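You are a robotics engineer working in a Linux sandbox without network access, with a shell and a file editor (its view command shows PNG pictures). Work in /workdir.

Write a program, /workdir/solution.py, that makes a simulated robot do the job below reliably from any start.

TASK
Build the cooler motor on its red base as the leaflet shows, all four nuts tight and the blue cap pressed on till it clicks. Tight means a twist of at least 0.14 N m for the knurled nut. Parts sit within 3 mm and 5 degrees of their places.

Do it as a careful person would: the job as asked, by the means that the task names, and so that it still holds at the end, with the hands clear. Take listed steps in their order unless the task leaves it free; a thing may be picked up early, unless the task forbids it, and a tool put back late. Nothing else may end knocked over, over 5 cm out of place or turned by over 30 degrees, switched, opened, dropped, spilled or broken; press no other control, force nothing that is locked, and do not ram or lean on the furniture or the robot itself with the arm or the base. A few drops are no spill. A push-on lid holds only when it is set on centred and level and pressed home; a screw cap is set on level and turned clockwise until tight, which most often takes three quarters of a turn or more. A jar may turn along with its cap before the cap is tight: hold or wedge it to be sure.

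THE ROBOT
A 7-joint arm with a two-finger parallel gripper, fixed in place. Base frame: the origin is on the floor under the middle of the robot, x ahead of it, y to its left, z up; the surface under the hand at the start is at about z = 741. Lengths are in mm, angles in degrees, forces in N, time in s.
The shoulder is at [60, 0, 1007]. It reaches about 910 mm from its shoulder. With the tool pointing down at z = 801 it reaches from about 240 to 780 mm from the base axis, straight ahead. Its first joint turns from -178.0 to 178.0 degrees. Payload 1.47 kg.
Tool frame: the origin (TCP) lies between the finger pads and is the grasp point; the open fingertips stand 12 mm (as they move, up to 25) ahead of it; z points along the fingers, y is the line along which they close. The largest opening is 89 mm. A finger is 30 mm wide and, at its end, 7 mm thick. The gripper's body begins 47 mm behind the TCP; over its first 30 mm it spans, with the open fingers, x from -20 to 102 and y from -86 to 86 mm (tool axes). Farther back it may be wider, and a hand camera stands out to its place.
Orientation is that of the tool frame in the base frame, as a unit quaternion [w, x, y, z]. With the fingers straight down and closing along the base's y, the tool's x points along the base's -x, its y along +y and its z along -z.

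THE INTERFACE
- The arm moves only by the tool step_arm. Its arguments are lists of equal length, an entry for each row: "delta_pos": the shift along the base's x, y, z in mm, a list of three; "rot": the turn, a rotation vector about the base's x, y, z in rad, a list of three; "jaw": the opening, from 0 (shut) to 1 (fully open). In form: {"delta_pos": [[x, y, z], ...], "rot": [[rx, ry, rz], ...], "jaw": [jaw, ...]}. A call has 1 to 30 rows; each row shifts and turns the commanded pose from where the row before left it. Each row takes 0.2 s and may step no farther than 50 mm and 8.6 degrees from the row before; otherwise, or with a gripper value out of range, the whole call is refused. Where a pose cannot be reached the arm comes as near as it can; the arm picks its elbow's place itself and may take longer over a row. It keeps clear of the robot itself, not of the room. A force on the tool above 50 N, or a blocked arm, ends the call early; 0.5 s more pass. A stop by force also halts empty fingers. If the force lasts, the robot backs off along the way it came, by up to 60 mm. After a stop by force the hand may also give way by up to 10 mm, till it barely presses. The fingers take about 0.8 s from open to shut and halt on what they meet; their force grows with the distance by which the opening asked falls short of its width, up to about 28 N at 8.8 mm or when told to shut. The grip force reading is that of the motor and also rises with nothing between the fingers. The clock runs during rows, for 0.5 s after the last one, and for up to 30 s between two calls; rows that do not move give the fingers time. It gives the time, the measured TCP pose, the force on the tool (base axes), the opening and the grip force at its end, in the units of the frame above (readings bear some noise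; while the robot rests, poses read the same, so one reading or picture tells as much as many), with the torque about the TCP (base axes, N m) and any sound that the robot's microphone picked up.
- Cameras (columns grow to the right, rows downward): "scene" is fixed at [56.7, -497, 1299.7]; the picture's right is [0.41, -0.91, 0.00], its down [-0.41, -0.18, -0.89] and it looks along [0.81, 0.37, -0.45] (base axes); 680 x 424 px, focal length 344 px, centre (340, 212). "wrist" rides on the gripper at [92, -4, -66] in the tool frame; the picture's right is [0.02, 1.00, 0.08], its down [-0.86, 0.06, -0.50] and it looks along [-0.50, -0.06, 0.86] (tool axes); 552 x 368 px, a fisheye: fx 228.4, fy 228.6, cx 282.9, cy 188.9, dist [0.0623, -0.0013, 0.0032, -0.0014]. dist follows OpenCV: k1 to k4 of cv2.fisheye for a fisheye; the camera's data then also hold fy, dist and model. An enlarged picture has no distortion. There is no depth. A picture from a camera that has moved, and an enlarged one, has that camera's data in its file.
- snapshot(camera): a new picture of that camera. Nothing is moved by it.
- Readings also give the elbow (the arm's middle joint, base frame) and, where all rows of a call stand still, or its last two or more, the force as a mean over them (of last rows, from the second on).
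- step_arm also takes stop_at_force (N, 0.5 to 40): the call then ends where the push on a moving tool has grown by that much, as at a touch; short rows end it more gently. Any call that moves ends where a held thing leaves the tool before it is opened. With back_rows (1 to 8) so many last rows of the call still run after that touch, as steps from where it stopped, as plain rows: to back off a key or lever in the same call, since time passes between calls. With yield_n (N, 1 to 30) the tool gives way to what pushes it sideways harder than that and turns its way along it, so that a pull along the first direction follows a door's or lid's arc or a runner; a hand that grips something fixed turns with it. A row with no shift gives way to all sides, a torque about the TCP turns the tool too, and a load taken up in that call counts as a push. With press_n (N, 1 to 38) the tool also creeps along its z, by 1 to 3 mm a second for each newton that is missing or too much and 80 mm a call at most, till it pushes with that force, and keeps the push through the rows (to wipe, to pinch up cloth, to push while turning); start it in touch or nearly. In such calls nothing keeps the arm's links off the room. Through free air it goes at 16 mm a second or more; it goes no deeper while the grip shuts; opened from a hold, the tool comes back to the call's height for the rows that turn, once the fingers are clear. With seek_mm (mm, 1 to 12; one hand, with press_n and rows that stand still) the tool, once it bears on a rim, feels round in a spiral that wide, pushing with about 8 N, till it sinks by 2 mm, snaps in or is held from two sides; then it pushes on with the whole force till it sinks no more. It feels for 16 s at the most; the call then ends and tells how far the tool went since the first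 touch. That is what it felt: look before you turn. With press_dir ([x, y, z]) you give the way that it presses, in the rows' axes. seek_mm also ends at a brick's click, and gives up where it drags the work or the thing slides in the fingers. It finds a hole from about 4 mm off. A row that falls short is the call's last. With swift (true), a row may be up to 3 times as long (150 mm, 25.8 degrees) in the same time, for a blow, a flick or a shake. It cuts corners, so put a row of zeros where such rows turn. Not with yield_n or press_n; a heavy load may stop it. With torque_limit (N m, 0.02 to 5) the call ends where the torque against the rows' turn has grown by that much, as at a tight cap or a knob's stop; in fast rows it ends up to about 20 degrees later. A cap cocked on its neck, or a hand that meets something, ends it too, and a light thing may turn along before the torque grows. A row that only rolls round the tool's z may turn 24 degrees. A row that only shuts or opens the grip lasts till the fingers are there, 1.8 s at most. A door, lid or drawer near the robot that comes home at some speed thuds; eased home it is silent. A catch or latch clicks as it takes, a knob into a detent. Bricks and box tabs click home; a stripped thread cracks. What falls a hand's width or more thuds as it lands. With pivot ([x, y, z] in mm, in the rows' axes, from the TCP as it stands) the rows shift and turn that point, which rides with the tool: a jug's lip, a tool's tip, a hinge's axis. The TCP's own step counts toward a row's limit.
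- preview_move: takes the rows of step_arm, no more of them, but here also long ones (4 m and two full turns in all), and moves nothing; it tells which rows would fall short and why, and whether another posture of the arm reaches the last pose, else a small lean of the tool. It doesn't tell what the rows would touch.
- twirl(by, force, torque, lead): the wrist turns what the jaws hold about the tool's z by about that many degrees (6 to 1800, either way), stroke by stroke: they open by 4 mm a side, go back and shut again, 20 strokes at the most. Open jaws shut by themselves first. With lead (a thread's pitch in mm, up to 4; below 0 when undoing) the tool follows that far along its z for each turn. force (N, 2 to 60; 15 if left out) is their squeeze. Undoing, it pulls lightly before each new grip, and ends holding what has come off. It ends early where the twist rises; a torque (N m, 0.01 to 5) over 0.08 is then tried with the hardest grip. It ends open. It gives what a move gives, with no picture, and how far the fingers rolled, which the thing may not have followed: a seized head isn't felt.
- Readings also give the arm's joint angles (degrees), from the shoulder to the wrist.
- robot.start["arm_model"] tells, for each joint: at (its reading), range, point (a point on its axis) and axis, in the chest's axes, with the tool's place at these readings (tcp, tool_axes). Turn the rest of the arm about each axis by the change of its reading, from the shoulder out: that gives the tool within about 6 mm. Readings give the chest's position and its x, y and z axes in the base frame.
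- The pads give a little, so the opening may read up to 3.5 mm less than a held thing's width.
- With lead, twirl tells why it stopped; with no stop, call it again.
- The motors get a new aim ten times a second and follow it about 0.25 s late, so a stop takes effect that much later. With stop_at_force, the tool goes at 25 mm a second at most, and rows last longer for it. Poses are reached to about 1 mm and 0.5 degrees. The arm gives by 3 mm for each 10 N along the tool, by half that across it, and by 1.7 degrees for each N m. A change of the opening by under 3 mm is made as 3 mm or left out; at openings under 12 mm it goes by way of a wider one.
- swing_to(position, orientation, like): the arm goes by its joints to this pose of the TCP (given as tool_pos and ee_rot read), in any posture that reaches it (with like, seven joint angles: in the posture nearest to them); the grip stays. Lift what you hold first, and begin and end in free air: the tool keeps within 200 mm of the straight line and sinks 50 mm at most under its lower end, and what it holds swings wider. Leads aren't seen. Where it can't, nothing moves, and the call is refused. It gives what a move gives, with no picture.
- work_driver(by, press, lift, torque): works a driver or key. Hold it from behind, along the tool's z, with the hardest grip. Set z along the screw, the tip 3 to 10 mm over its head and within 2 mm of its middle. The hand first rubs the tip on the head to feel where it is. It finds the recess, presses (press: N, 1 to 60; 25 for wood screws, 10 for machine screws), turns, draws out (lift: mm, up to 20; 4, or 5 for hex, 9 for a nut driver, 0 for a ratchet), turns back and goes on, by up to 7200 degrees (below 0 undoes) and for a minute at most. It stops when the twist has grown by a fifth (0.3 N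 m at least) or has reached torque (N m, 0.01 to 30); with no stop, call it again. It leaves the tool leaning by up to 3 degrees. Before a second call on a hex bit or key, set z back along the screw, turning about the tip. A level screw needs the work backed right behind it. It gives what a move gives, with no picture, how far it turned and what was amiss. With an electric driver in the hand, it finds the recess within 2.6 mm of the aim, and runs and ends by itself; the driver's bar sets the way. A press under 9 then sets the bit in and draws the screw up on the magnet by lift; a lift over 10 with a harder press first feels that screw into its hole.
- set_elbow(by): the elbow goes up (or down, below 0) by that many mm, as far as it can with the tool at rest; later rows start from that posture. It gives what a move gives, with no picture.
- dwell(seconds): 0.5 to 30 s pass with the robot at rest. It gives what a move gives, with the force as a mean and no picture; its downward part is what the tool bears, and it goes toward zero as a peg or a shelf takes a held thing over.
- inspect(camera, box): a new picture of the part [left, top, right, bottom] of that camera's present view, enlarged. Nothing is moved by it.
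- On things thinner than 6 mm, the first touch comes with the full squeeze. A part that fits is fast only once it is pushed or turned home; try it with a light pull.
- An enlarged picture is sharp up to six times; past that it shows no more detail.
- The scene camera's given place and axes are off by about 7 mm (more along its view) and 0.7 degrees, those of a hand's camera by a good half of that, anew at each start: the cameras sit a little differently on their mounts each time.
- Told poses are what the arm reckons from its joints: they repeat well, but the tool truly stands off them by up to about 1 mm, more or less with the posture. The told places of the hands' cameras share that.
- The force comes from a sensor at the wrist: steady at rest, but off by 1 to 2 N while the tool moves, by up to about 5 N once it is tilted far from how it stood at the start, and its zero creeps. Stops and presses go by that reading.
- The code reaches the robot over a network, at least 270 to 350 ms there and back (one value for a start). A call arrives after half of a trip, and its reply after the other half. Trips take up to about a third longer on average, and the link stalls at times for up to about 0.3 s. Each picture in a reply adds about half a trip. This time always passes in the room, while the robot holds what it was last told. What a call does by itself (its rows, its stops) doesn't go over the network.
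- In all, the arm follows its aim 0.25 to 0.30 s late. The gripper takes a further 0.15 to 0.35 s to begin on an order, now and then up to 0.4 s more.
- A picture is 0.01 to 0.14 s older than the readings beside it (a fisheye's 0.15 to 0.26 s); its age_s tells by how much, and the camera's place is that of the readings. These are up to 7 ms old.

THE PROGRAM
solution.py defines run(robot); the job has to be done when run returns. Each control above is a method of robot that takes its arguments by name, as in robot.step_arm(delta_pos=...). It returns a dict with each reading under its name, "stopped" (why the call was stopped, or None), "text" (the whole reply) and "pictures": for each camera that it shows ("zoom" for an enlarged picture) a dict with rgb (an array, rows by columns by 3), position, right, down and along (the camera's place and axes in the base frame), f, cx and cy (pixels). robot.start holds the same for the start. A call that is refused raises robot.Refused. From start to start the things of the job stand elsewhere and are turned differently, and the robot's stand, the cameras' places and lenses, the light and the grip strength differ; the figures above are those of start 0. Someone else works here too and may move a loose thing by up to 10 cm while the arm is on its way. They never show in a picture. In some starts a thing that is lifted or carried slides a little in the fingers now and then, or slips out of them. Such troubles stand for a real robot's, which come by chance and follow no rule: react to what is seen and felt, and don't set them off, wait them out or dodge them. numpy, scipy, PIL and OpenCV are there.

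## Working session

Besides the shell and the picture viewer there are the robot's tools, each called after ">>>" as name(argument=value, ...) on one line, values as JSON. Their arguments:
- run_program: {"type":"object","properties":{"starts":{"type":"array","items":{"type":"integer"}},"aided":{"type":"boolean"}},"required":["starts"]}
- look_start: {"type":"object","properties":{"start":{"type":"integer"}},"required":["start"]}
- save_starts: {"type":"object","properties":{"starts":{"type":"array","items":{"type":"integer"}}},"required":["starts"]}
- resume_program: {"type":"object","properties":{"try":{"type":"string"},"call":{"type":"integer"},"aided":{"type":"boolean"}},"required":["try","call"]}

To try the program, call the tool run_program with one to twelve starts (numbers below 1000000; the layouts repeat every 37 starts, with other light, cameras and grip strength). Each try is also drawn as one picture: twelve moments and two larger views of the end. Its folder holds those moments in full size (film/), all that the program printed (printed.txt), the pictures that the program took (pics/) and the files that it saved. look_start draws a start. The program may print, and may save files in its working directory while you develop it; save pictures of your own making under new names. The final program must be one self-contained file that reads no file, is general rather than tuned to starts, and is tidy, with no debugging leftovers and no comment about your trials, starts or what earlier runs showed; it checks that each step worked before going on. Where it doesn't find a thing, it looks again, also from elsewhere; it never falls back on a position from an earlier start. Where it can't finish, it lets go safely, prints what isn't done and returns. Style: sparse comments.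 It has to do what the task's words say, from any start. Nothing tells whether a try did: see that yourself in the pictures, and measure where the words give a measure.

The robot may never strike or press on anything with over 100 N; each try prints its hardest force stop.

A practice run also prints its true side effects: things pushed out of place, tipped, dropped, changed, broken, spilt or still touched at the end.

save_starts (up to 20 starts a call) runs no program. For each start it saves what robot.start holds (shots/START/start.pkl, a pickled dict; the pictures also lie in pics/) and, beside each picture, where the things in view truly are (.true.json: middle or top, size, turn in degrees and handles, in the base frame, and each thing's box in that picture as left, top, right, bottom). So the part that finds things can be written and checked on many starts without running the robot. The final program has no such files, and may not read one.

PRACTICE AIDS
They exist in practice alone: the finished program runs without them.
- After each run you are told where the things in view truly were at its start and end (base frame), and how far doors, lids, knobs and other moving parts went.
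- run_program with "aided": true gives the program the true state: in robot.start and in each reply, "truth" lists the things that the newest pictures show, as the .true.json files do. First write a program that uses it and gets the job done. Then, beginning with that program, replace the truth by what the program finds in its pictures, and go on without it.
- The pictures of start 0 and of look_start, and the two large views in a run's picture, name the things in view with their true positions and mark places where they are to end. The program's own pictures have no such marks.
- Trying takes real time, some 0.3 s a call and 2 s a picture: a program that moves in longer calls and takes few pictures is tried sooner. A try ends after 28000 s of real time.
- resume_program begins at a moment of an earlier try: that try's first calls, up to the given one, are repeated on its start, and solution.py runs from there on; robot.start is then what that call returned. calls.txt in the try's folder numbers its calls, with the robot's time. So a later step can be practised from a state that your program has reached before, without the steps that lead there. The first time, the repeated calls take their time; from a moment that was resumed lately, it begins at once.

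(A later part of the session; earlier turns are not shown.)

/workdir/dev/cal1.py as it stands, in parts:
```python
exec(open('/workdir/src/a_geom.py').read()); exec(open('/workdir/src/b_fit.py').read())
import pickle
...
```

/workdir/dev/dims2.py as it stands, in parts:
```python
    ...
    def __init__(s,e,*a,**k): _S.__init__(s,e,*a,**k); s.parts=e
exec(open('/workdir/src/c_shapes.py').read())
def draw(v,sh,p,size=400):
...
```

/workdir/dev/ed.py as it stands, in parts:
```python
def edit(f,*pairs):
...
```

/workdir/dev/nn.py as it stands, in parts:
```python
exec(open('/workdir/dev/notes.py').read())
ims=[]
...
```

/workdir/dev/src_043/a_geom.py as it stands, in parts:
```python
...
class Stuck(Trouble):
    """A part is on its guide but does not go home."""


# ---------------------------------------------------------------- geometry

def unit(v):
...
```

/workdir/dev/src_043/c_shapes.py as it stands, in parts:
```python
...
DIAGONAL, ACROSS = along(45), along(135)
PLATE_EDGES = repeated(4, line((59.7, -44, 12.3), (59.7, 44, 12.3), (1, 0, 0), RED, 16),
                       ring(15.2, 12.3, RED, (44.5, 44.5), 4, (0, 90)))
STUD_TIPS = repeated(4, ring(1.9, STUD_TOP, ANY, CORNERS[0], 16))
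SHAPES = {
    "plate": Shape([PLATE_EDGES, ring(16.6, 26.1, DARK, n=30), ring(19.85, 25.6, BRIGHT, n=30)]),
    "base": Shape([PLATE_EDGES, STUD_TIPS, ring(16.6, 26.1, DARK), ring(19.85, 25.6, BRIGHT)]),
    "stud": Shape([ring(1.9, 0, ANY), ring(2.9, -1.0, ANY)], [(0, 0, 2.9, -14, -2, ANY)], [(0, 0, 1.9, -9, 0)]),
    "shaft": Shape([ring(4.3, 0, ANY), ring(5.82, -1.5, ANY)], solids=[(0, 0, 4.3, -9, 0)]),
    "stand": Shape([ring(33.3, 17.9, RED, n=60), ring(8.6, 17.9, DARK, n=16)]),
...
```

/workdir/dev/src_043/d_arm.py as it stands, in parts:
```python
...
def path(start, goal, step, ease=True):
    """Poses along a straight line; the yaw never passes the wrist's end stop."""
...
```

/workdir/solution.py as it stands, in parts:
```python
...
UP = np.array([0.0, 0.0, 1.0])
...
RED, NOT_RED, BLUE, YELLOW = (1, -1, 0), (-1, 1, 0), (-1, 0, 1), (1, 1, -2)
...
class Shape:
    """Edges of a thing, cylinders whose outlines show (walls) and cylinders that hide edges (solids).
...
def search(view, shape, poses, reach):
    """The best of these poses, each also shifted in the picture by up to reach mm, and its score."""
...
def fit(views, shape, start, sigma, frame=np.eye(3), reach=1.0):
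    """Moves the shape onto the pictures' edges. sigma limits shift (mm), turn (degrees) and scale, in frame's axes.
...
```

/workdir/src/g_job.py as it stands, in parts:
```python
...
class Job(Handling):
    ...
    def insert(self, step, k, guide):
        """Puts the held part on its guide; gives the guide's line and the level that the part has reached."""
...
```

```bash
cd /workdir && sed -n 1021,1490p solution.py
```

```text
        return PARTS[kind].count - len(self.loose(kind)) - used

    def columns(self, *ignored):
        plate = [(0, 0, 60)] + [(x, y, 28) for x, y in CORNERS] + [(1.4 * x, 1.4 * y, 15) for x, y in CORNERS]
        rows = [(*self.base([x, y, 0])[:2], r * self.scale, self.height(PLATE_TOP)) for x, y, r in plate]
        rows += leaflet_columns(self.leaflet) + motor_columns(self.base, self.done)
        for thing in self.things:
            if thing not in ignored:
                rows += columns_of(thing.kind, thing.pose)
        return np.array(rows)

    def overhead(self, pose, height=200):
        """The pose, raised until the hand and its load pass over everything."""
        hang = 0 if self.load is None else max(0.0, -(pose.R @ self.load.pose.p)[2] - 25)
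        return within_reach(Pose(at_height(pose.p, max(pose.p[2], self.table + height + hang)), pose.R))

    def wandered(self):
        joints = self.arm.reply["joint angles"]
        return abs(joints[2]) > 15 or abs(joints[4]) > 100 or self.arm.samples < 2

    def straighten(self):
        """Returns the arm to its plain posture if it has wandered from it."""
        if self.wandered():
            with contextlib.suppress(Trouble):
                self.arm.unwind(self.arm.aim.p, self.arm.aim.R)

    def rise(self):
        """Goes well above everything and into the plain posture."""
        with contextlib.suppress(Short):
            self.arm.follow(self.overhead(self.arm.aim, 270))
        self.straighten()

    def travel(self, goal):
        arm = self.arm
        start, end = self.overhead(arm.aim), self.overhead(goal)
        way = [start]
        if norm(end.p - start.p) > 150:
            for pose in (start, end):
                excess = norm((pose.p - SHOULDER)[:2]) - 690
                if excess > 25:
                    way.append(pose.shifted(-excess * along(azimuth(pose.p))))
        try:
            arm.follow(*way, end)
        except Short:
            self.rise()
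            arm.unwind(self.overhead(end, 270).p, end.R)
            arm.follow(end)
        self.straighten()
        if end.p[2] > goal.p[2] + 1:
            aside = norm((end.p - goal.p)[:2]) > 1 and end.p[2] > goal.p[2] + 50
            arm.follow(*([goal.shifted(50 * UP)] if aside else []), goal)

    def lowest(self, pose, columns):
        """The lowest height of the TCP there at which the hand and its load pass over everything."""
        part = PARTS[self.load.kind]
        hull = np.vstack([ring(part.radius, z * part.height, ANY, n=12)[:, :3] for z in (0, 0.35, 1)])
        load = (pose @ self.load.pose)(hull)
        balls = np.vstack([hand_balls(pose, self.arm.width, self.arm.mount), np.c_[load, np.zeros(len(load))]])
        over = side_gaps(balls, columns) < balls[:, 3:] + 16
        floor = np.where(over, columns[:, 3] + 12, 0).max(1, initial=self.table + 25)
        return pose.p[2] + (floor + balls[:, 3] - balls[:, 2]).max()

    def carry(self, *goals):
        """Takes the load to the last goal by way of the others, low enough for a slip to do little harm."""
        arm, columns = self.arm, self.columns()
        poses = [arm.aim]
        for goal in goals:
            poses += path(poses[-1], Pose(at_height(goal.p, arm.aim.p[2]), goal.R), 25)
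        need = ndimage.maximum_filter1d(np.array([self.lowest(pose, columns) for pose in poses]), 3)
        need[[0, -1]] = np.maximum(need[[0, -1]], (arm.aim.p[2], goal.p[2]))
        rows = np.arange(len(poses))
        heights = (ndimage.grey_closing(need, 7) - 22 * np.abs(rows[:, None] - rows)).max(1)
        way = [within_reach(Pose(at_height(pose.p, z), pose.R)) for pose, z in zip(poses, heights)]
        try:
            arm.follow(goal, through=path(arm.aim, way[0], 20) + way[1:])
        except Short:
            self.rise()
            self.travel(goal)

    def viewpoint(self, point, R):
        """The tool's pose at which the camera looks down on the point."""
        return self.overhead(Pose(point - at_height(R @ self.arm.mount.p, 0) * 0.85, R))

    def survey(self, places=SURVEY):
        """Pictures of the table, taken from somewhat different places each time."""
        arm, views, R = self.arm, [], tool_axes(0, 25)
        shift = along(140 * self.surveys) * (20, 45, 0) * (self.surveys > 0)
        self.surveys += 1
        with contextlib.suppress(Short):
            arm.follow(self.overhead(arm.aim, 280))
        if self.load is None:
            arm.grip(FULL_OPEN)
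        for i, (place, targets) in enumerate(places):
            (arm.go if i else arm.unwind)(at_height(place, self.table + 320) + shift, R)
            views += [arm.look(at_height(target, self.table) + shift / 2, 165) for target in targets]
        return views

    def outlines(self, close):
        """The shapes by which the motor may be known as it now stands, from afar or from close by."""
        shapes, level = {}, STEPS["fan"].home
        if "sleeve" in self.done and self.missing("fan") + self.done.count("fan") > 0:
            rim, hub = ring(49.9, level + 2.5, BRIGHT, n=64), ring(14.3, level + 20.7, BRIGHT, n=24)
            shapes["fan"] = Shape([rim] + close * [hub])
        if not close and not self.done:
            shapes["plate"] = SHAPES["plate"]
        elif "fan" not in self.done:
            shapes["plate"] = Shape([PLATE_EDGES] + close * [STUD_TIPS], solids=("stator" in self.done) * [(0, 0, 46, 39, 57)])
        return shapes

    def find_base(self, views, sizes):
        poses, found = [upright((0, 0, self.table), yaw, s) for yaw in range(0, 90, 6) for s in sizes], []
        for kind, shape in self.outlines(False).items():
            for view in views:
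                for _, pose in scan(view, shape, poses, 2.5, 2):
                    pose = fit([view], shape, pose, [3, 3, 0, 0, 0, 5, np.ptp(sizes)], reach=5)
                    if pose.share > 0.6 and pose.score > SEEN and colour_fits(view, kind, pose):
                        found.append(pose)
        if not found:
            raise Trouble("the red base is not in view")
        return max(found, key=lambda pose: pose.score)

    def see_base(self, guess, reach, turns=(0,)):
        view, fits = self.arm.look(guess([0, 0, 70]), 80), []
        for shape in self.outlines(True).values():
            _, found = search(view, shape, [guess.spun(a) for a in turns], reach)
            fits.append(fit([view], shape, found, [3, 3, 0, 0, 0, 3, 0], reach=1.5))
        return max(fits, key=lambda pose: pose.score)

    def hover(self, R):
        """Puts the camera over the motor and takes the base's pose afresh."""
        guess = self.base
        for again in (False, True):
            if again:
                found = self.find_base(self.survey(), [self.scale])
                guess = upright(found.p, guess.yaw + wrap(found.yaw - guess.yaw, 90), self.scale)
            self.travel(self.viewpoint(guess.p, R))
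            for reach, turns in ((3, [0]), (10, sorted(range(-44, 45, 2), key=abs))):
                found = self.see_base(guess, reach, turns)
                if found.score > (0.35 if again else 0.45):
                    self.base = found
                    return
        raise Trouble("the base is not where it was")

    def on_base(self, p):
        return np.abs(self.base.inverse()(p)[:2]).max() < 60

    def floor_at(self, p):
        """The height at which a loose part would rest there."""
        if self.on_base(p):
            return self.height(SEAT_TOP if norm((p - self.base.p)[:2]) < 20 else PLATE_TOP)
        for board in self.loose("board"):
            if np.all(np.abs(board.pose.inverse()(p)[:2]) < (46, 86)):
                return self.height(BOARD_TOP)
        return self.table

    def failures(self, kind, pose):
        """The yaws at which taking such a part from there has failed."""
        middle = pose([0, 0, PARTS[kind].height / 2])
        return [yaw for other, place, yaw in self.refuted if other == kind and norm(place - middle) < 6]

    def credit(self, kind, pose, view):
        """How likely it is that a match in this view is a loose part, given the things that are known."""
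        middle = pose(shape_of(kind, pose).middle)
        others = [other for other in self.things if other.kind != "board" and {kind, other.kind} != {"rotor", "stand"}]
        core = {"board": 0, "stand": 12, "fan": 17, "bracket": 21, "stator": 41}
        for other in others:
            gap = norm((middle - other.pose([0, 0, min(30, PARTS[other.kind].height / 2)]))[:2])
            if gap < 0.8 * sum(core.get(k, PARTS[k].radius) for k in (kind, other.kind)):
                return 0.0
        rise = (view.camera.p - middle) / (view.camera.p - middle)[2]
        sight = np.array([(*(middle + z * rise), 0) for z in np.arange(self.table - middle[2], 150, 5)])
        fixed = np.array(leaflet_columns(self.leaflet) + motor_columns(self.base, self.done))
        if clearance(sight[sight[:, 2] > middle[2]], fixed) < 0 or norm((middle - self.base.p)[:2]) < 3.5:
            return 0.0
        known = np.array([*fixed] + [column for other in others for column in columns_of(other.kind, other.pose)])
        doubts = len(self.failures(kind, pose)) + (clearance(sight, known) < 0)
        return 0.75 ** doubts

    def find(self, kind, views, poses, floor):
        part, shape = PARTS[kind], shape_of(kind, poses[0])
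        step = float(np.clip(part.radius / 25, 1.1 if poses[0].lying else 0.8, 2.5))
        found = [(score, pose, view) for view in views for score, pose in scan(view, shape, poses, step, part.count + 8)
                 if kind == "board" or abs(self.floor_at(pose(shape.middle)) - floor) < 2]
        reach, turns = (9, range(-6, 7, 2)) if kind == "rotor" and poses[0].lying else (3, [0])
        fitted = []
        for _, pose, view in sorted(found, key=lambda f: -f[0]):
            if len(fitted) < 4 * part.count + 8 and self.credit(kind, pose, view):
                _, pose = search(view, shape, [pose.spun(a, shape.middle) for a in turns], reach)
                pose = fit([view], shape, pose, [3, 3, 0, 0, 0, 5, 0], reach=min(3, 0.4 + part.radius / 25))
                fitted.append((pose.score * min(1, pose.share / 0.8) * colour_fits(view, kind, pose), pose, view))
        fitted = [(score * self.credit(kind, pose, view), pose, view) for score, pose, view in fitted]
        enough = ({"rotor": 0.36, "nut": 0.52, "spacer": 0.52, "bearing": 0.52}.get(kind, 0.45), 0.47, 0.6)[poses[0].stance]
        for score, pose, view in sorted(fitted, key=lambda f: -f[0]):
            if score > enough and self.missing(kind) > 0 and self.credit(kind, pose, view):
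                self.things.append(Thing(kind, pose))
            elif score > 0:
                self.misses.append(Thing(kind, pose))

    def tipped(self, rest, floor, turns):
        p = (0, 0, floor + rest.height * self.scale)
        return [Pose(p, turn(UP, a) @ turn((0, 1, 0), rest.tilt), self.scale) for a in turns]

    def recall(self, kind, earlier):
        """Keeps things of this kind that don't show now where they were seen earlier."""
        for thing in earlier:
            if thing.kind == kind and self.missing(kind) > 0:
                if all(norm(thing.middle - other.middle) > 8 for other in self.loose(kind)):
                    self.things.append(thing)

    def find_parts(self, views, earlier=()):
        """Adds the things that are not accounted for, the standing ones first."""
        floors = [self.height(level) for level in (0, BOARD_TOP, PLATE_TOP)]
        special = {"board": floors[:1], "stand": floors[:1], "rotor": [self.table + 1.1],
                   "spacer": [floors[1], floors[0], floors[2]],
                   "bearing": floors + [self.height(SEAT_TOP)] * (not self.done)}
        for kind, part in PARTS.items():
            for floor in special.get(kind, floors):
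                if kind == "cap" and self.missing(kind) > 0:
                    self.find(kind, views, self.tipped(UPTURNED[kind], floor, [0]), floor)
                if self.missing(kind) > 0:
                    self.find(kind, views, [upright((0, 0, floor), yaw, self.scale)
                                            for yaw in range(0, part.period or 1, 5)], floor)
            if kind == "fan" and self.missing(kind) > 0:
                self.find(kind, views, self.tipped(UPTURNED[kind], self.table, [0]), self.table)
            if kind not in LYING:
                self.recall(kind, earlier)
        for kind, lying in LYING.items():
            for floor in floors:
                if self.missing(kind) > 0:
                    turns = {"rotor": range(0, 360, 4), "cap": range(0, 360, 15)}.get(kind, range(0, 180, 10))
                    self.find(kind, views, self.tipped(lying, floor, turns), floor)
            self.recall(kind, earlier)

    def find_askew(self, kind, point, radius, depths, enough):
        """Adds a part that rests on something near the point, unless it is on its guide."""
        outward, views = azimuth(point), []
        for side in (0, 90):
            self.travel(self.viewpoint(point + side * along(outward + 110) + 190 * UP, tool_axes(outward)))
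            views.append(self.arm.look(point, radius))
        pose = fit_askew(views, kind, point, depths, self.scale)
        twist = abs(wrap(pose.yaw - self.base.yaw, 90)) if PARTS[kind].period == 90 else 0
        on_guide = norm((pose(SHAPES[kind].middle) - self.base.p)[:2]) < 4 and twist < 5 and pose.tilt < 10
        if pose.score > enough and not on_guide and pose.stance == STANDING and colour_fits(views[0], kind, pose):
            self.things.append(Thing(kind, pose))

    def examine(self, cap):
        """Tells from close by which way up the cap is; on its side, its groove shows which end is the top."""
        middle, centre, fits = cap.middle, (0, 0, 8), []
        self.travel(self.viewpoint(middle, tool_axes(azimuth(middle))))
        view = self.arm.look(middle, 23)
        for stance in (STANDING, ON_SIDE, UPSIDE_DOWN):
            rest = resting("cap", stance)
            poses = self.tipped(rest, self.floor_at(middle), range(0, 180, 6) if stance == ON_SIDE else [0])
            _, pose = search(view, rest.shape, [pose.shifted(at_height(middle - pose(centre), 0)) for pose in poses], 6)
            fits.append(fit([view], rest.shape, search(view, rest.shape, [pose], 1.5)[1], [3, 3, 0, 0, 0, 5, 0], reach=0.8))
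        fits.append(fits[ON_SIDE].spun(180, centre))
        for pose in (fits[ON_SIDE], fits[-1]):
            pose.score, _ = search(view, CAP_GROOVE, [pose, pose.spun(20, centre, pose.R[:, 1])], 2)
        cap.pose = max(fits, key=lambda pose: pose.score)

    def look_again(self, wanted):
        views, earlier = self.survey(), [thing for thing in self.things if thing.kind != wanted]
        self.things, self.misses = [], []
        self.find_parts(views, earlier)
        if not self.loose(wanted):
            self.look_further(wanted)
        if wanted == "cap" and self.loose(wanted):
            self.examine(self.loose(wanted)[0])

    def look_further(self, wanted):
        """For a part that doesn't show in a survey, tries the nearest miss, what it may lean on, and the margins."""
        misses = [thing.pose for thing in self.misses if thing.kind == wanted]
        if misses:
            point = max(misses, key=lambda pose: pose.score * pose.share)(SHAPES[wanted].middle)
            self.find_askew(wanted, point, PARTS[wanted].radius + PARTS[wanted].height / 2 + 15, range(-18, 7, 6), 0.45)
        if not self.loose(wanted) and wanted in ("stator", "rotor", "bracket"):
            self.find_askew(wanted, self.axis(None, 105), 95, range(-25, 36, 15), SEEN)
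        if not self.loose(wanted) and wanted == "rotor" and self.loose("stand"):
            self.find_askew(wanted, self.loose("stand")[0].pose([0, 0, 40]), 110, (-8, 4), SEEN)
        if not self.loose(wanted):
            self.find_parts(self.survey(MARGINS))
        self.refuted = []

    def square_axes(self):
        """The upright tool, turned so that it fits between the studs."""
        outward = azimuth(self.base.p)
        return tool_axes(outward + wrap(self.base.yaw - outward, 90))

    def touch_seat(self):
        """The table's height, from a light touch on the rim of the bearing seat; None if that is not what was touched."""
        arm, width = self.arm, 28 * self.scale
        arm.jaw = width / FULL_OPEN
        self.hover(self.square_axes())
        rim = self.axis(None, SEAT_TOP) - self.square_axes() @ (AHEAD, 0, finger_tip(width))
        self.travel(Pose(rim + 7 * UP, self.square_axes()))
        touched = arm.feel(rim - 7 * UP, 4, 1.5)
        error = arm.push(4, rim[2] - 8) - rim[2] if touched else None
        arm.follow(self.overhead(arm.aim))
        return self.table + error if touched and abs(error) < 3 else None

    def prepare(self):
        """Finds the base, calibrates the camera on it and finds the parts."""
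        arm = self.arm
        arm.mount, arm.slant = arm.told_mount, (0, 0)
        tiles = self.survey()
        base = self.find_base(tiles, (0.96, 1, 1.04))
        outward, views, mounts = azimuth(base.p), [], []
        for out, side, up, spin, lean in CALIBRATION:
            p = base.p + out * along(outward) + side * along(outward + 90) + up * UP
            R = tool_axes(outward, lean) @ turn(UP, -spin)
            while stretch(p, R) > 625:
                p -= 5 * along(outward)
            arm.unwind(p, R)
            arm.weigh()
            views.append(arm.look(base([0, 0, 50]), 95))
            mounts.append(arm.tool.inverse() @ views[-1].tool @ arm.told_mount)
        told = Pose(np.mean([m.p for m in mounts], axis=0), Rotation.from_matrix([m.R for m in mounts]).mean().as_matrix())
        for view in views + tiles:
            view.tool = view.tool @ arm.told_mount @ told.inverse()
        arm.told_mount = told
        arm.mount, arm.slant, self.base = calibrate(views, told, base)
        self.table, self.scale = self.base.p[2], self.base.s
        arm.mount, arm.slant, self.base = calibrate(views, told, self.base, self.touch_seat())
        self.table, self.scale = self.base.p[2], self.base.s
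        tiles = [view.corrected(arm.mount, arm.slant) for view in tiles]
        self.leaflet = find_leaflet(tiles, self.table)
        self.find_parts(tiles)


# ---------------------------------------------------------------- taking and setting down loose parts

# offset: where along the tool's x the part is held; purpose: to "fit" it, to "move" it or to "right" it;
# rise: how much higher than usual the fingers stay.
Grasp = namedtuple("Grasp", "yaw lean offset width purpose rise", defaults=[0])

# Leans of the tool, each with how far it may then be spun from the outward direction.
LEANS = [(lean, 55) for lean in (12, 20, 28, 35, 41, 47, 53)] + [(lean, 150) for lean in (15, -15, 28, -28)]


def opening(width):
    return min(FULL_OPEN, width + 8.5)


class Handling(Bench):
    def holding(self):
        return self.load is not None and -3.5 < self.arm.width - self.load.width < 2.5

    def grasp_pose(self, thing, grasp):
        kind, part, R = thing.kind, PARTS[thing.kind], tool_axes(grasp.yaw, grasp.lean)
        if thing.pose.lying:
            floor = thing.pose.p[2] - LYING[kind].height * self.scale
            spot = thing.pose([0, 0, LYING[kind].corner if grasp.purpose == "right" else part.height / 2])
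            spot = at_height(spot, floor + (4 if kind == "rotor" else 1.3))
        elif thing.pose.stance == UPSIDE_DOWN:
            spot = thing.pose([0, 0, part.height - 2])
        else:
            spot = thing.pose([0, 0, 1.5 if grasp.lean and kind in ("bearing", "nut", "cap", "sleeve") else part.grip])
        slope = np.sin(np.radians(grasp.lean))
        spot += (15 * abs(slope) + grasp.offset * slope + grasp.rise) * UP
        return Pose(spot - R @ [grasp.offset, 0, finger_tip(grasp.width)], R)

    def righting(self, thing):
        """The grasps for a quarter turn towards upright. They need distance, and a lying part's top to face the robot."""
        part, reach = PARTS[thing.kind], at_height(thing.pose.p - SHOULDER, 0)
        if thing.kind not in ("rotor", "cap") and thing.pose.R[:, 2] @ reach > 0:
            thing.pose = thing.pose.spun(180, (0, 0, part.height / 2))
        yaws = [heading(-thing.pose.R[:, 2])] if thing.pose.lying else heading(reach) + np.arange(-40, 41, 20)
        grasps = [Grasp(yaw, 55, -15 if thing.pose.lying else -11, part.width * self.scale, "right") for yaw in yaws]
        places = [self.grasp_pose(thing, grasp).p for grasp in grasps]
        return [grasp for grasp, p in zip(grasps, places)
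                if abs(wrap(grasp.yaw - azimuth(p))) < 50 and norm((p - SHOULDER)[:2]) > 560]

    def grasp_choices(self, thing):
        """Groups of grasps, the most wanted group first."""
        kind, part, outward = thing.kind, PARTS[thing.kind], azimuth(thing.pose.p)
        width = part.width * self.scale

        def group(yaws, lean, offsets, width=width, purpose="move", spin=150, rise=0):
            return [Grasp(yaw, lean, offset, width, purpose, rise)
                    for yaw in yaws if abs(wrap(yaw - outward)) <= spin for offset in offsets]

        tilt, sides = thing.pose.tilt, heading(thing.pose.R[:, 2]) + np.array([0, 180])
        if thing.pose.stance != STANDING:
            yield self.righting(thing)
        if thing.pose.lying:
            ends, length = [] if kind == "rotor" else sides + 90, part.height * self.scale
            yield group(sides, 0, [0])
            yield group(sides, 0, [-9, 9]) + group(ends, 0, [0, -11, 11], length)
            yield group(sides, 0, [-length / 2 - 8, length / 2 + 8] * (kind != "rotor"))
            faces, depth = [(sides, width), (ends, length)], min(9, 0.9 * part.radius)
        else:
            any_yaw, purpose = outward + np.arange(-150, 151, 10), "fit" if tilt < 4 else "move"
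            square = thing.pose.yaw + np.arange(0, 360, 90 if kind == "stator" else 45)
            if purpose == "move" and kind in ("bracket", "fan"):
                rise = -15 * np.sin(np.radians(tilt))
                yield group(sides[:1], -tilt, [0], rise=rise) + group(sides[1:], tilt, [0], rise=rise)
            yield group(square if part.period else any_yaw, 0, [AHEAD * (kind in ("bearing", "stator"))], purpose=purpose)
            yield group([] if part.period else any_yaw, 0, [-11, 11])
            faces, depth = [(square if kind == "stator" else any_yaw, width)], 5
        # Leaning fingers take the part at their lower corner, or else as far from it as leaves them deep enough.
        for higher in (0, depth):
            for lean, spin in LEANS:
                offset = np.sign(lean) * np.clip(higher / np.sin(np.radians(abs(lean))) - 15, -12.5, 11)
                yield [grasp for yaws, across in faces for grasp in group(yaws, lean, [offset], across, spin=spin)]

    def room_for(self, tool, width, columns):
        """The gap round the open hand at this pose; far below zero if the arm can't lift anything from there."""
        if max(stretch(tool.p, tool.R), stretch(tool.p + 75 * UP, tool.R)) > 638:
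            return -100.0
        balls = hand_balls(tool, opening(width), self.arm.mount)
        body = balls[(balls[:, :3] - tool.p) @ tool.R[:, 2] < -45]
        return min(clearance(balls, columns), (body[:, 2] - body[:, 3]).min() - self.table)

    def plan_grasp(self, thing):
        """Ways to take the thing, as (merit, thing, grasp)."""
        columns = np.array([*self.columns(thing), *drum_columns(thing.kind, thing.pose)])
        top, failed = thing.pose([0, 0, PARTS[thing.kind].height]), self.failures(thing.kind, thing.pose)
        for margin, rise in [(2.5, 0)] + [(-1, rise) for rise in range(0, 19, 3)]:
            for group in self.grasp_choices(thing):
                plans = []
                for grasp in group:
                    grasp = grasp._replace(purpose="move", rise=grasp.rise + rise) if rise else grasp
                    tool = self.grasp_pose(thing, grasp)
                    gap = self.room_for(tool, grasp.width, columns[columns[:, 3] > lowest_corner(tool, grasp.width) - 0.5])
                    if gap > margin:
                        sight = np.linspace(top, tool(self.arm.mount.p), 16)[2:]
                        view = clearance(np.c_[sight, np.full(len(sight), 6)], columns)
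                        cost = abs(wrap(grasp.yaw - azimuth(tool.p))) / 40 + abs(grasp.lean)
                        cost += 100 * abs(tool.R[:, 1] @ thing.pose.R[:, 2] * thing.pose.R[2, 2])
                        cost += (grasp.purpose == "move") * (15 + 0.7 * thing.pose.tilt + 50 * rise)
                        cost += sum(12 - abs(wrap(grasp.yaw - yaw, 180)) / 9 for yaw in failed) - 250 * self.on_base(top)
                        plans.append((min(gap, 12) + 0.5 * min(view, 2) - cost - thing.pose.tilt, thing, grasp))
                if plans:
                    return plans
        return []

    def spot(self, thing, reach, above=None):
        """Takes a close look at a loose part and corrects its pose; with a view from above, its height as well."""
        part, pose, shape = PARTS[thing.kind], thing.pose, shape_of(thing.kind, thing.pose)
        view = self.arm.look(pose([0, 0, part.height * 0.55]), max(part.radius, part.height * 0.5) + 4 + reach)
        turns = np.arange(-6, 7, 3) if (part.period or pose.lying) and reach > 3 else [0]
        _, found = search(view, shape, [pose.spun(a, shape.middle) for a in turns], reach)
        _, found = search(view, shape, [found], 1.5)
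        found = fit([view], shape, found, [3, 3, 0, 0, 0, 5, 0], reach=0.5 + part.radius / 40)
        if found.score < SEEN:
            raise Lost(f"the {thing.kind} is not where it was")
        if above is not None and not pose.lying:
            found = fit([above, view], shape, found.shifted((pose.p - found.p) * 0.7), [3, 3, 2, 0, 0, 2, 0], reach=1.5)
        thing.pose = found
        return view

    def in_hand(self, held, reach=1.0, tilts=(0,)):
        """The held part's pose in the tool frame, as the camera sees it."""
        part, tool = PARTS[self.load.kind], self.arm.tool
        view = self.arm.look((tool @ held)([0, 0, part.height * 0.55]), max(part.radius, part.height * 0.55) + 8 + reach)
        shape, grip = self.load.shape, held.inverse()([0, 0, 20]) * UP
        sigma, fits = [reach, 1, reach, 0.2, reach, 1 if part.period else 0, 0], []
        for depth in np.arange(0, reach, 1.5):
            guesses = [view.tool @ held.spun(a, grip, (0, 1, 0)).shifted(depth * UP) for a in tilts]
            fits.append(fit([view], shape, search(view, shape, guesses, reach)[1], sigma, view.tool.R))
            fits[-1].score -= 0.02 * max(0.0, norm(fits[-1](grip) - view.tool(held(grip))) - 6)
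        found = max(fits, key=lambda pose: pose.score)
        seen = view.tool.inverse() @ found
        seen.score = found.score
        return seen

    def check_load(self):
        """Follows a part that has slid in the fingers; tells whether it has."""
        load = self.load
        if not self.holding():
```

```bash
cd /workdir && sed -n 1491,1952p solution.py
```

```text
            raise Lost(f"the {load.kind} slipped out of the fingers")
        seen = self.in_hand(load.seen)
        marks = load.shape.edges[:, :3]
        if seen.score < 0.75 * load.seen.score or np.abs(seen(marks) - load.seen(marks)).max() > 1.2:
            seen = max(seen, self.in_hand(load.seen, 9, range(-56, 57, 4)), key=lambda pose: pose.score)
            if seen.score < 0.2 * load.seen.score:
                raise Trouble(f"the {load.kind} has shifted in the fingers")
            if seen.score > max(SEEN, 0.5 * load.seen.score):
                load.pose, load.seen = seen @ load.seen.inverse() @ load.pose, seen
                return True
        return False

    def pick(self, thing, grasp):
        """Takes the thing; tells whether it is held as planned, which it isn't if it rested on another thing."""
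        arm, kind, part, before = self.arm, thing.kind, PARTS[thing.kind], thing.pose
        self.refuted.append((kind, thing.middle, grasp.yaw))
        arm.jaw = opening(grasp.width) / FULL_OPEN
        self.travel(self.viewpoint(thing.middle, tool_axes(grasp.yaw, grasp.lean)))
        above = self.spot(thing, 8)
        turned = np.degrees(rotvec(thing.pose.R @ before.R.T)[2])
        tool = self.grasp_pose(thing, grasp._replace(yaw=grasp.yaw + turned))
        self.travel(tool.shifted(max(part.height - part.grip + 8, 27) * UP))
        early = arm.tool.p[2] - tool.p[2] if arm.feel(tool.p, 5, 4) else 0
        if early > 22:
            raise Lost(f"something is in the way of the {kind}")
        held, shape, exact = arm.tool.inverse() @ thing.pose, shape_of(kind, thing.pose), False
        if early > 3:
            arm.lift(2.5)
        else:
            with contextlib.suppress(Lost):
                held, exact = self.spot(thing, 3, above).tool.inverse() @ thing.pose, True
        if thing.pose.lying or kind == "stator":
            across = held.R[:, np.abs(held.R[1]).argmax()]
            held = held.turned(aligning(across, unit(across * (0, 1, 0))), shape.middle)
        held.p[1] -= held(shape.middle)[1]
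        self.load = Thing(kind, held)
        self.load.width, self.load.stance = grasp.width, thing.pose.stance
        self.things.remove(thing)
        arm.grip(0)
        if not self.holding():
            self.let_go()
            raise Lost(f"the fingers did not close on the {kind}")
        self.load.seen = self.in_hand(held)
        self.refuted.pop()
        return exact

    def plan_pinch(self, fan, width):
        """The tool's pose for pinching an upturned fan's rim between two blades, and the bearing of the fingers."""
        outward, columns, plans = azimuth(fan.middle), self.columns(fan), []
        aside = along(outward + np.copysign(110, wrap(outward - azimuth(self.base.p))))
        self.travel(self.viewpoint(fan.middle + 240 * aside, tool_axes(outward)))
        view = self.arm.look(fan.middle, 62)
        _, blades = search(view, FAN_BLADES, [fan.pose.spun(a) for a in np.arange(0, 45, 0.75)], 4)
        for bearing in blades.yaw + np.arange(22.5, 360, 45):
            rim = fan.pose([0, 0, 2.5]) - PARTS["fan"].radius * self.scale * along(bearing)
            slope = turn(along(bearing - 90), 50)
            for side in (90, -90):
                tool = Pose(rim + slope @ ((opening(width) / 2 - 1) * along(bearing) + (finger_tip(width) - 10) * UP),
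                            slope @ tool_axes(bearing + side))
                gap = self.room_for(tool, width, columns)
                cost = abs(wrap(bearing - outward)) / 15 + abs(lean_and_yaw(tool)[1]) / 40
                cost += sum(8 for yaw in self.failures("fan", fan.pose) if abs(wrap(yaw - bearing)) < 20)
                if gap > 1:
                    plans.append((min(gap, 8) - cost, tool, bearing))
        if not plans:
            raise Trouble("there is no room to turn the fan over")
        return max(plans, key=lambda plan: plan[0])[1:]

    def turn_over(self, fan):
        """An upturned fan is wider than the jaws open, so it is taken by the faces of its rim."""
        arm, width = self.arm, 13.5
        self.travel(self.viewpoint(fan.middle, tool_axes(azimuth(fan.middle))))
        self.spot(fan, 8)
        if fan.pose.score < 0.65:
            self.refuted.append(("fan", fan.middle, 180))
            raise Lost("the fan does not rest on its hub")
        tool, bearing = self.plan_pinch(fan, width)
        self.refuted.append(("fan", fan.middle, bearing))
        arm.jaw = opening(width) / FULL_OPEN
        self.travel(tool.shifted(-25 * tool.R[:, 2]))
        self.spot(fan, 3)
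        arm.feel(tool.p, 4, 2.5)
        if arm.grip(0) < EMPTY:
            raise Lost("the fingers did not close on the fan")
        arm.go(arm.aim.p + 55 * UP + 15 * along(bearing), step=6)
        held = Pose((0, 0, finger_tip(0) + 40), aligning(UP, (0, -np.sign(tool.R[2, 1]), 0)), self.scale)
        self.things.remove(fan)
        self.load = Thing("fan", held)
        self.load.width, self.load.stance = width, UPSIDE_DOWN
        self.set_down(ON_SIDE)

    def fetch(self, kind):
        """Ends with the upright hand on an upright part of this kind; awkward or lying parts are moved first."""
        if kind == "fan" and any(fan.pose.stance == UPSIDE_DOWN for fan in self.loose(kind)):
            self.turn_over(self.loose(kind)[0])
            self.look_again(kind)
        for _ in range(6):
            plans = [plan for thing in self.loose(kind) for plan in self.plan_grasp(thing)]
            if not plans:
                raise Lost(f"no {kind} is found within reach")
            _, thing, grasp = max(plans, key=lambda plan: plan[0])
            purpose = grasp.purpose if self.pick(thing, grasp) else "move"
            if purpose == "fit":
                return
            self.set_down(thing.pose.stance - (purpose == "right"))
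        raise Trouble(f"the {kind} would not stand up")

    def free_places(self, kind, far):
        """Open places on the table within easy reach, the best first."""
        columns, radii = self.columns(), range(600, 701, 25) if far else range(440, 661, 25)
        places = np.array([at_height(SHOULDER + r * along(a), self.table) for r in radii for a in range(-45, 46, 3)])
        places = places[places[:, 0] > 450]
        gaps = side_gaps(places, columns) - 0.5 * (columns[:, 3] - self.table)
        room = 100 if kind == "rotor" else PARTS[kind].radius + 35
        merit = np.minimum(gaps.min(1), room) - 0.06 * np.linalg.norm(places - self.arm.tool.p, axis=1)
        return [places[i] for i in np.argsort(-merit)[:30] if gaps[i].min() > room - 30]

    def plan_set_down(self, stance):
        """The tool's pose at which the load rests in its stand or on a free place; if not upright, ready to be righted."""
        load, kind, held = self.load, self.load.kind, self.load.pose
        stands = self.loose("stand") if kind == "rotor" and stance == STANDING else []
        rest, to_right = resting(kind, stance), stance == load.stance != STANDING
        axis = self.arm.aim.R @ held.R[:, 2]
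        side = heading(axis) if abs(axis[2]) < 0.85 else self.arm.aim.yaw + 180
        R0 = aligning(axis, turn(UP, side) @ turn((0, 1, 0), rest.tilt) @ UP) @ self.arm.aim.R
        columns, best = self.columns(*stands), (-50.0, None)
        for place in [stand.pose.p + UP for stand in stands] or self.free_places(kind, to_right):
            for spin in range(-150, 151, 10):
                R = turn(UP, azimuth(place) + spin - heading(R0[:, 0])) @ R0
                tool = Pose(place + rest.height * self.scale * UP - R @ held.p, R)
                tool = tool.shifted(at_height(place - (tool @ held)([0, 0, PARTS[kind].height / 2]), 0))
                gap = self.room_for(tool, load.width, columns)
                merit = min(gap, 10) - abs(wrap(tool.yaw - self.arm.aim.yaw)) / 200 - abs(spin) / 100
                if to_right and gap > 0:
                    thing = Thing(kind, tool @ held)
                    rooms = [min(self.room_for(self.grasp_pose(thing, grasp), grasp.width, columns), 10)
                             - abs(wrap(grasp.yaw - azimuth(place))) / 15 for grasp in self.righting(thing)]
                    merit += max(rooms + [-10]) - 10
                if gap > 0 and merit > best[0]:
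                    best = merit, tool
            if best[0] > 5:
                break
        if best[1] is None:
            raise Trouble(f"there is no place to set the {kind} down")
        return best[1]

    def set_down(self, stance):
        arm, load = self.arm, self.load
        into_stand = load.kind == "rotor" and stance == STANDING
        over = (32 if into_stand else 20) * UP
        tool = self.plan_set_down(stance)
        self.carry(tool.shifted(over))
        with contextlib.suppress(Trouble):
            for _ in range(3 if load.kind == "rotor" or load.stance == STANDING else 0):
                if not self.check_load():
                    break
                tool = self.plan_set_down(stance)
                self.carry(tool.shifted(over))
        for nudge in [(0, 0, 0)] + into_stand * [r * along(tool.yaw + a) for r in (3.5, 7) for a in (0, 180, 90, 270)]:
            if arm.width < EMPTY:
                raise Lost(f"the {load.kind} slipped out of the fingers")
            if any(nudge):
                arm.follow(Pose(at_height(arm.aim.p, tool.p[2]) + over, tool.R), tool.shifted(over + nudge))
            arm.feel(tool.p + nudge - 24 * UP, 3, 2.5)
            if arm.tool.p[2] < tool.p[2] + 10 - norm(nudge) / 1.5:
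                break
        else:
            if into_stand and load.stance == ON_SIDE:
                raise Trouble("the rotor does not find the hole in its stand")
        self.let_go()
        tips_over = resting(load.kind, stance) is FAN_ON_RIM
        if not tips_over:
            self.things.append(Thing(load.kind, tool @ load.pose))
        if into_stand or tips_over:
            with contextlib.suppress(Short):
                arm.go(arm.aim.p - 50 * tool.R[:, 2], step=20)

    def let_go(self):
        self.arm.grip(min(FULL_OPEN, max(self.arm.width, self.load.width) + 7))
        self.load = None


# ---------------------------------------------------------------- building the motor

PRESS = 42.0  # N
TIGHT = 0.14  # N m
PRESSED = ("bearing", "cap")
NUT_GRIP = 6.0
STROKE = 160.0
TRIES = 14
# Where to try for a guide, in mm outwards and sideways of where it is seen; a touch shoves the arm outwards.
NUDGES = [(-0.5, 0), (-0.6, 0), (0.9, 0), (-2, 0), (-0.6, 1.5), (-0.6, -1.5)]


class Job(Handling):
    def locate_tip(self, guide, k):
        """Where the top of a stud or of the shaft is."""
        guess = Pose(self.axis(k, STUD_TOP if guide == "stud" else SHAFT_TOP), s=self.scale)
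        reach = 1.2 if guide == "stud" else 8
        view = self.arm.look(guess.p, 10 + reach)
        found = fit([view], SHAPES[guide], search(view, SHAPES[guide], [guess], reach)[1], [3, 3, 0, 0, 0, 0, 0.02], reach=0.5)
        return found.p if found.score > SEEN else guess.p

    def working_axes(self, k):
        """The upright tool, turned so that its fingers stay clear of the studs and the shaft."""
        if k is None:
            return self.square_axes()
        outward = azimuth(self.base.p)
        diagonal = heading(self.axis(k) - self.base.p)
        turns = (-25, 0, 25, 152, 208) if "rotor" in self.done else (0, 90, 180, 270)
        return tool_axes(outward + min((wrap(diagonal + a - outward) for a in turns), key=abs))

    def fitting_axes(self, k):
        """The tool's axes at which the load stands upright and square to the base."""
        held, period = self.load.pose, PARTS[self.load.kind].period
        R = tool_axes(azimuth(self.base.p)) if period else self.working_axes(k)
        R = aligning(R @ held.R[:, 2], UP) @ R
        return turn(UP, wrap(self.base.yaw - heading(R @ held.R[:, 0]), period)) @ R if period else R

    def load_level(self):
        if not self.holding():
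            raise Lost(f"the {self.load.kind} left the fingers")
        return self.level((self.arm.tool @ self.load.pose).p)

    def lower(self, step, entry, centre, R):
        """Lowers the held part at entry and leads it on towards centre, helping it over edges with a light push."""
        arm = self.arm

        def place(level):
            share = np.clip((step.mouth - 6 - level) / 20, 0, 1)
            return at_height(entry + share * (centre - entry), self.height(level)) - R @ self.load.pose.p

        above = Pose(place(step.mouth + 4), R)
        arm.follow(Pose(at_height(above.p, max(above.p[2], arm.aim.p[2])), R), above)
        bends = [level for level in (step.mouth - 6, step.mouth - 26) if level > step.release + 3]
        for level in bends + [step.release - 1.2]:
            while self.load_level() > level + 2.5:
                arm.feel(place(level), 6)
                reached = self.load_level()
                if reached > level + 2.5:
                    arm.push(11, place(max(reached - 8, step.release))[2])
                    if self.load_level() > max(reached - 7, level + 2.5):
                        return self.load_level()
        return self.load_level()

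    def find_guide(self, step, k, R):
        """Looks at the motor; gives points on the guide's line at its mouth and at its foot."""
        self.hover(R)
        entry = self.axis(k) if step.guide == "seat" else self.locate_tip(step.guide, k)
        return entry, entry if step.guide == "stud" or "upper bearing" in self.done else self.axis(k)

    def approach(self, point, R):
        """Carries the load to just over a point on the motor, round the motor rather than across it."""
        centre, goal = self.base.p, Pose(point - R @ self.load.pose.p, R)
        side = heading(self.arm.aim.p - centre)
        swing = wrap(heading(point - centre) - side) if norm((point - centre)[:2]) > PITCH else 0
        swing -= np.clip(swing, -40, 40)
        corners = np.linspace(side, side + swing, int(abs(swing) / 75 + 1.85))[1:]
        self.carry(*[within_reach(Pose(at_height(centre + 115 * along(a), goal.p[2]), R)) for a in corners],
                   Pose(at_height(goal.p, max(goal.p[2], self.lowest(goal, self.columns()))), R))

    def insert(self, step, k, guide):
        """Puts the held part on its guide; gives the guide's line and the level that the part has reached."""
        arm = self.arm
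        self.approach(at_height(guide[0], self.height(step.mouth + 12)), self.fitting_axes(k))
        base = self.see_base(self.base, 2)
        sure = base.score > SEEN and norm(base.p - self.base.p) < 2 and not self.wandered()
        for tries, nudge in enumerate(NUDGES):
            if tries == 1 or not (tries or sure):
                guide = self.find_guide(step, k, self.fitting_axes(k))
            entry, centre = guide
            nudge = turn(UP, azimuth(entry)) @ (*(NUDGES[0] if self.check_load() else nudge), 0)
            if self.load.pose.tilt < 175:
                raise Trouble(f"the {step.kind} sits askew in the fingers")
            level = self.lower(step, entry + nudge, centre + nudge / 2, self.fitting_axes(k))
            if level < step.caught:
                return guide, level
            arm.lift((step.mouth + 5 - level) * self.scale, 8)
        raise Trouble(f"the {step.kind} does not find its guide")

    def press_home(self, step, k, guide, level):
        """Pushes the part down from that level with the fingertips; gives how far it then stands above its place."""
        arm, part, (entry, centre) = self.arm, PARTS[step.kind], guide
        straddle = {"seat": 0, "stud": 8.5, "shaft": 15}[step.guide]
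        width = {"stator": 62, "bracket": 32, "cap": 0}.get(step.kind, straddle) * self.scale
        top = at_height(centre, self.height(step.home + part.height) + finger_tip(width))
        top -= (step.guide == "seat") * AHEAD * self.working_axes(k)[:, 0]
        # A bearing finds its seat only if the fingertips drag the leaning shaft upright.
        lean = at_height(entry - centre, 0) * (level - SEAT_TOP) / (SHAFT_TOP - SEAT_TOP) * (step.kind == "bearing")
        over = top + lean + (level - step.home + 5) * self.scale * UP
        if arm.aim.p[2] < over[2]:
            arm.go(at_height(arm.aim.p, over[2]))
        arm.grip(width)
        arm.follow(Pose(at_height(over, arm.aim.p[2]), self.working_axes(k)))
        floor = top[2] - 4 if step.kind in PRESSED else top[2] + 1
        if not arm.feel(top + lean - 4 * UP, 6) and arm.tool.p[2] < top[2] - 3:
            return -4.0
        return arm.push(PRESS, floor, top if step.kind == "bearing" else None) - top[2]

    def seat(self, step, k, guide, level):
        """Lets go of the part and makes sure that it is home, by sight or else by touch."""
        arm, gap = self.arm, None
        if self.load is not None:
            self.let_go()
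        for press in (step.kind in PRESSED or level > step.release + 2.5, True, True, True):
            if press:
                if gap is not None and step.kind == "bearing":
                    guide = self.find_guide(step, k, self.working_axes(k))
                gap = self.press_home(step, k, guide, level)
                arm.lift(4)
                arm.grip(arm.width + 8)
            arm.lift(50)
            seen = self.offset_in_place(step, k)
            if gap is None and seen is not None and seen < 2.2:
                return
            if gap is not None and gap < -1.3 and seen is None:
                raise Lost(f"the {step.kind} is not on its guide")
            if gap is not None and gap < 2.2 and (step.kind != "cap" or "snap" in arm.sounds or "click" in arm.sounds):
                return
            level = step.mouth if gap is None else step.home + gap
        raise Stuck(f"the {step.kind} does not go home")

    def tighten(self, step, k, guide, level):
        """Runs the nut down in long strokes, then tightens it slowly with the fingers away from the shaft."""
        arm, centre, width = self.arm, guide[1], PARTS["nut"].width * self.scale
        outward = azimuth(centre)
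        held, self.load = self.load, None

        def hand(level):
            return at_height(centre, self.height(max(level, step.home) + NUT_GRIP) + finger_tip(width))

        def regrip(yaw):
            arm.jaw = (width + 5.5) / FULL_OPEN
            raised = Pose(hand(max(level, step.home + 4)), tool_axes(lean_and_yaw(arm.aim)[1]))
            poses = [arm.aim, raised] + roll(raised, yaw, raised.p)
            goal = Pose(hand(level), poses[-1].R)
            arm.rows(poses + [goal])
            if norm(arm.tool.p - goal.p) > 0.9:
                arm.lost_aim()
                arm.follow(goal)

        if held is None:
            level = step.home + 2
            arm.grip(width + 5.5)
            arm.go(at_height(centre, arm.aim.p[2]))
            arm.feel(hand(level), 5)
        if held is None or norm(held.pose.p[:2]) > 1.5 or held.pose.tilt < 178:
            regrip(outward + STROKE)
        for _ in range(14):
            yaw, arm.jaw = lean_and_yaw(arm.aim)[1], 0.0
            lower = hand(level - (yaw - outward + STROKE) / 360) - hand(level)
            stopped = arm.rows([arm.aim] + roll(arm.aim, outward - STROKE, arm.aim.p + lower), torque_limit=0.11)
            level -= (yaw - lean_and_yaw(arm.tool)[1]) / 360
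            if abs(arm.width - width) > 3.5:
                raise Lost("the nut is not on its stud")
            if stopped or level < step.home - 1.5:
                regrip(outward + wrap(heading(centre - self.base.p) - outward, 180) + 50)
                if self.twist_home():
                    arm.grip(width + 5.5)
                    arm.lift(30)
                    seen = self.offset_in_place(step, k)
                    if seen is not None and 3 < seen < 6.5 and level > step.home + 2:
                        raise Stuck("the nut has seized on its stud")
                    return
            regrip(outward + STROKE)
        raise Stuck("the nut does not get tight")

    def twist_home(self):
        """Turns the nut on in small steps; tells whether the twist, read at rest, has reached that of a tight nut."""
        arm = self.arm
        zero, most = arm.twist, 0.0
        arm.grip(0)
        for _ in range(20):
            arm.rows(roll(arm.aim, lean_and_yaw(arm.aim)[1] - 4, arm.aim.p))
            most = max(most, arm.twist - zero)
            if most > TIGHT + 0.045:
                break
        return most > TIGHT + 0.015

    def offset_in_place(self, step, k):
        """How far above its place the camera sees the part on its guide; None if it isn't there."""
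        part, shape = PARTS[step.kind], SHAPES[step.kind]
        guess = upright(self.axis(k, step.home), self.base.yaw, self.scale)
        view = self.arm.look(guess([0, 0, part.height * 0.6]), max(part.radius, part.height * 0.42) + 12)
        frame = turn(UP, heading(view.camera.p - guess.p))
        guesses = [guess.shifted(frame @ (0, y, z)) for y in (0, -0.5, 0.5, -1, 1) for z in np.arange(-2, 9, 0.5)]
        found = fit([view], shape, search(view, shape, guesses, 0.2)[1], [0.1, 1, 3, 0, 0, 1, 0], frame)
        return found.p[2] - guess.p[2] if found.score > SEEN else None

    def fit_part(self, name, k):
        """Fetches a part and fits it. After any trouble it looks again; a part lost over its guide may be on it."""
        step, maybe_on = STEPS[name], False
        finish = self.tighten if step.kind == "nut" else self.seat
        self.arm.sounds = ""
        for tries in range(TRIES):
            carried = False
            try:
                guide = self.find_guide(step, k, self.working_axes(k))
                seen_on = maybe_on and self.offset_in_place(step, k) is not None
                if tries and not seen_on:
                    self.look_again(step.kind)
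                if maybe_on and (seen_on or self.missing(step.kind) > 0):
                    maybe_on = False
                    finish(step, k, self.find_guide(step, k, self.working_axes(k)), step.mouth)
                else:
                    self.fetch(step.kind)
                    carried = True
                    finish(step, k, *self.insert(step, k, guide))
                self.done.append(name)
                return
            except Trouble as trouble:
                over_guide = norm((self.arm.tool.p - self.axis(k))[:2]) < 30
                maybe_on |= carried and over_guide
                self.empty_hand(self.height(step.mouth) if over_guide else 0)
                if isinstance(trouble, Stuck) or tries == TRIES - 1:
                    raise

    def empty_hand(self, mouth):
        """Sets down a loose part that the hand still holds; one below the guide's mouth is let go where it is."""
        arm = self.arm
        if self.load is not None and arm.width > EMPTY and (arm.tool @ self.load.pose).p[2] > mouth:
            try:
                self.set_down(self.load.stance)
            except Trouble:
                if self.load is not None and arm.width > EMPTY:
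                    arm.feel(at_height(arm.aim.p, self.table + 25), 4)
        self.load = None
        if arm.jaw == 0:
            arm.grip(arm.width + 7)

    def steps(self):
        studs = sorted(range(4), key=lambda k: -norm(self.axis(k) - SHOULDER))
        return [(name, k) for name, step in STEPS.items() for k in (studs if step.guide == "stud" else [None])]

    def build(self):
        for tries_left in (2, 1, 0):
            try:
                self.prepare()
                break
            except Trouble:
                if not tries_left:
                    raise
        for name, k in self.steps():
            self.fit_part(name, k)

    def left_to_do(self):
        counts = {name: (4 if step.guide == "stud" else 1) - self.done.count(name) for name, step in STEPS.items()}
        return ", ".join(f"{count} x {name}" for name, count in counts.items() if count)

    def retire(self):
        self.travel(Pose((470, 0, self.table + 320), tool_axes(0, 25)))


def run(robot):
    job = Job(robot)
    try:
        job.build()
        print("The motor is built.")
    except Trouble as trouble:
        print(f"Stopped: {trouble}. Not done: {job.left_to_do()}.")
    with contextlib.suppress(Trouble):
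        job.retire()
```

```bash
cd /workdir && cat dev/ed.py && cat > /tmp/e.py <<'EOF'
import sys; sys.path.insert(0,'/workdir/dev')
from ed import edit
edit('a_geom.py', '''    """A part is on its guide but does not go home."""
''', '''    """A part is on its guide but does not go home."""


SETBACKS = (Trouble, ValueError, cv2.error)  # The last two come from pictures with nothing to fit in them.
''')
edit('g_job.py', '''            except Trouble as trouble:
''', '''            except SETBACKS as trouble:
''')
EOF
grep -n "except Trouble" src/g_job.py; grep -n "def run" -A14 src/g_job.py dev/final.py | head -50
```

```text
def edit(f,*pairs):
    p='/workdir/'+(f if '/' in f else 'src/'+f); s=open(p).read()
    for a,b in zip(pairs[::2],pairs[1::2]):
        if isinstance(a,tuple):
            i=s.index(a[0]); j=s.index(a[1],i) if a[1] else len(s); s=s[:i]+b+s[j:]
        else:
            assert s.count(a)==1,(s.count(a),a); s=s.replace(a,b)
    open(p,'w').write(s)
967:            except Trouble as trouble:
981:            except Trouble:
997:            except Trouble:
1016:    except Trouble as trouble:
src/g_job.py:1011:def run(robot):
src/g_job.py-1012-    job = Job(robot)
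src/g_job.py-1013-    try:
src/g_job.py-1014-        job.build()
src/g_job.py-1015-        print("The motor is built.")
src/g_job.py-1016-    except Trouble as trouble:
src/g_job.py-1017-        print(f"Stopped: {trouble}. Not done: {job.left_to_do()}.")
src/g_job.py-1018-    with contextlib.suppress(Trouble):
src/g_job.py-1019-        job.retire()
```

```bash
cd /workdir && cp -r src dev/src_044 && cat > /tmp/e.py <<'EOF'
import sys; sys.path.insert(0,'/workdir/dev')
from ed import edit
edit('a_geom.py', '''    """A part is on its guide but does not go home."""
''', '''    """A part is on its guide but does not go home."""


SETBACKS = (Trouble, ValueError, cv2.error)  # The last two come from pictures with nothing to fit in them.
''')
edit('g_job.py', '''            except Trouble as trouble:
''', '''            except SETBACKS as trouble:
''', '''            except Trouble:
                if not tries_left''', '''            except SETBACKS:
                if not tries_left''', '''    except Trouble as trouble:
        print(''', '''    except SETBACKS as trouble:
        print(''')
EOF
sed -n 992,1002p src/g_job.py; python3 /tmp/e.py; python3 dev/final.py; awk 'length>125 {print FILENAME": "FNR": "$0}' solution.py
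```

```text
    def build(self):
        for tries_left in (2, 1, 0):
            try:
                self.prepare()
                break
            except Trouble:
                if not tries_left:
                    raise
        for name, k in self.steps():
            self.fit_part(name, k)

undefined set()
1955 lines; over 125: [416, 1130, 1694]
solution.py: 416:                                          38 * DIAGONAL + k * 6.95 * ACROSS + 5.5 * UP, k * ACROSS, RED, 5) for k in (1, -1)]),
solution.py: 1130:             shapes["plate"] = Shape([PLATE_EDGES] + close * [STUD_TIPS], solids=("stator" in self.done) * [(0, 0, 46, 39, 57)])
solution.py: 1694:         found = fit([view], SHAPES[guide], search(view, SHAPES[guide], [guess], reach)[1], [3, 3, 0, 0, 0, 0, 0.02], reach=0.5)
```

```bash
cd /workdir && cat > /tmp/e.py <<'EOF'
import sys; sys.path.insert(0,'/workdir/dev')
from ed import edit
edit('c_shapes.py', '''38 * DIAGONAL + k * 6.95 * ACROSS + 5.5 * UP, k * ACROSS, RED, 5) for k in (1, -1)]),''', '''38 * DIAGONAL + k * 6.95 * ACROSS + 5.5 * UP, k * ACROSS, RED, 5)
                                    for k in (1, -1)]),''')
edit('g_job.py', '''            shapes["plate"] = Shape([PLATE_EDGES] + close * [STUD_TIPS], solids=("stator" in self.done) * [(0, 0, 46, 39, 57)])
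''', '''            stator = ("stator" in self.done) * [(0, 0, 46, 39, 57)]
            shapes["plate"] = Shape([PLATE_EDGES] + close * [STUD_TIPS], solids=stator)
''', '''        found = fit([view], SHAPES[guide], search(view, SHAPES[guide], [guess], reach)[1], [3, 3, 0, 0, 0, 0, 0.02], reach=0.5)
''', '''        _, found = search(view, SHAPES[guide], [guess], reach)
        found = fit([view], SHAPES[guide], found, [3, 3, 0, 0, 0, 0, 0.02], reach=0.5)
''')
EOF
python3 /tmp/e.py; python3 dev/final.py; python3 -c "import solution; print('ok')"; cp solution.py dev/final_2.py; diff dev/final_1.py dev/final_2.py | grep -c '^[<>]'; grep -nE "open\(|log\(|note\(|pickle|truth" solution.py
```

```text
undefined set()
1958 lines; over 125: []
ok
98
857:        light[better] = np.log(sample(view.rgb, view.project(points)).min(-1) + 10.0)[better]
```

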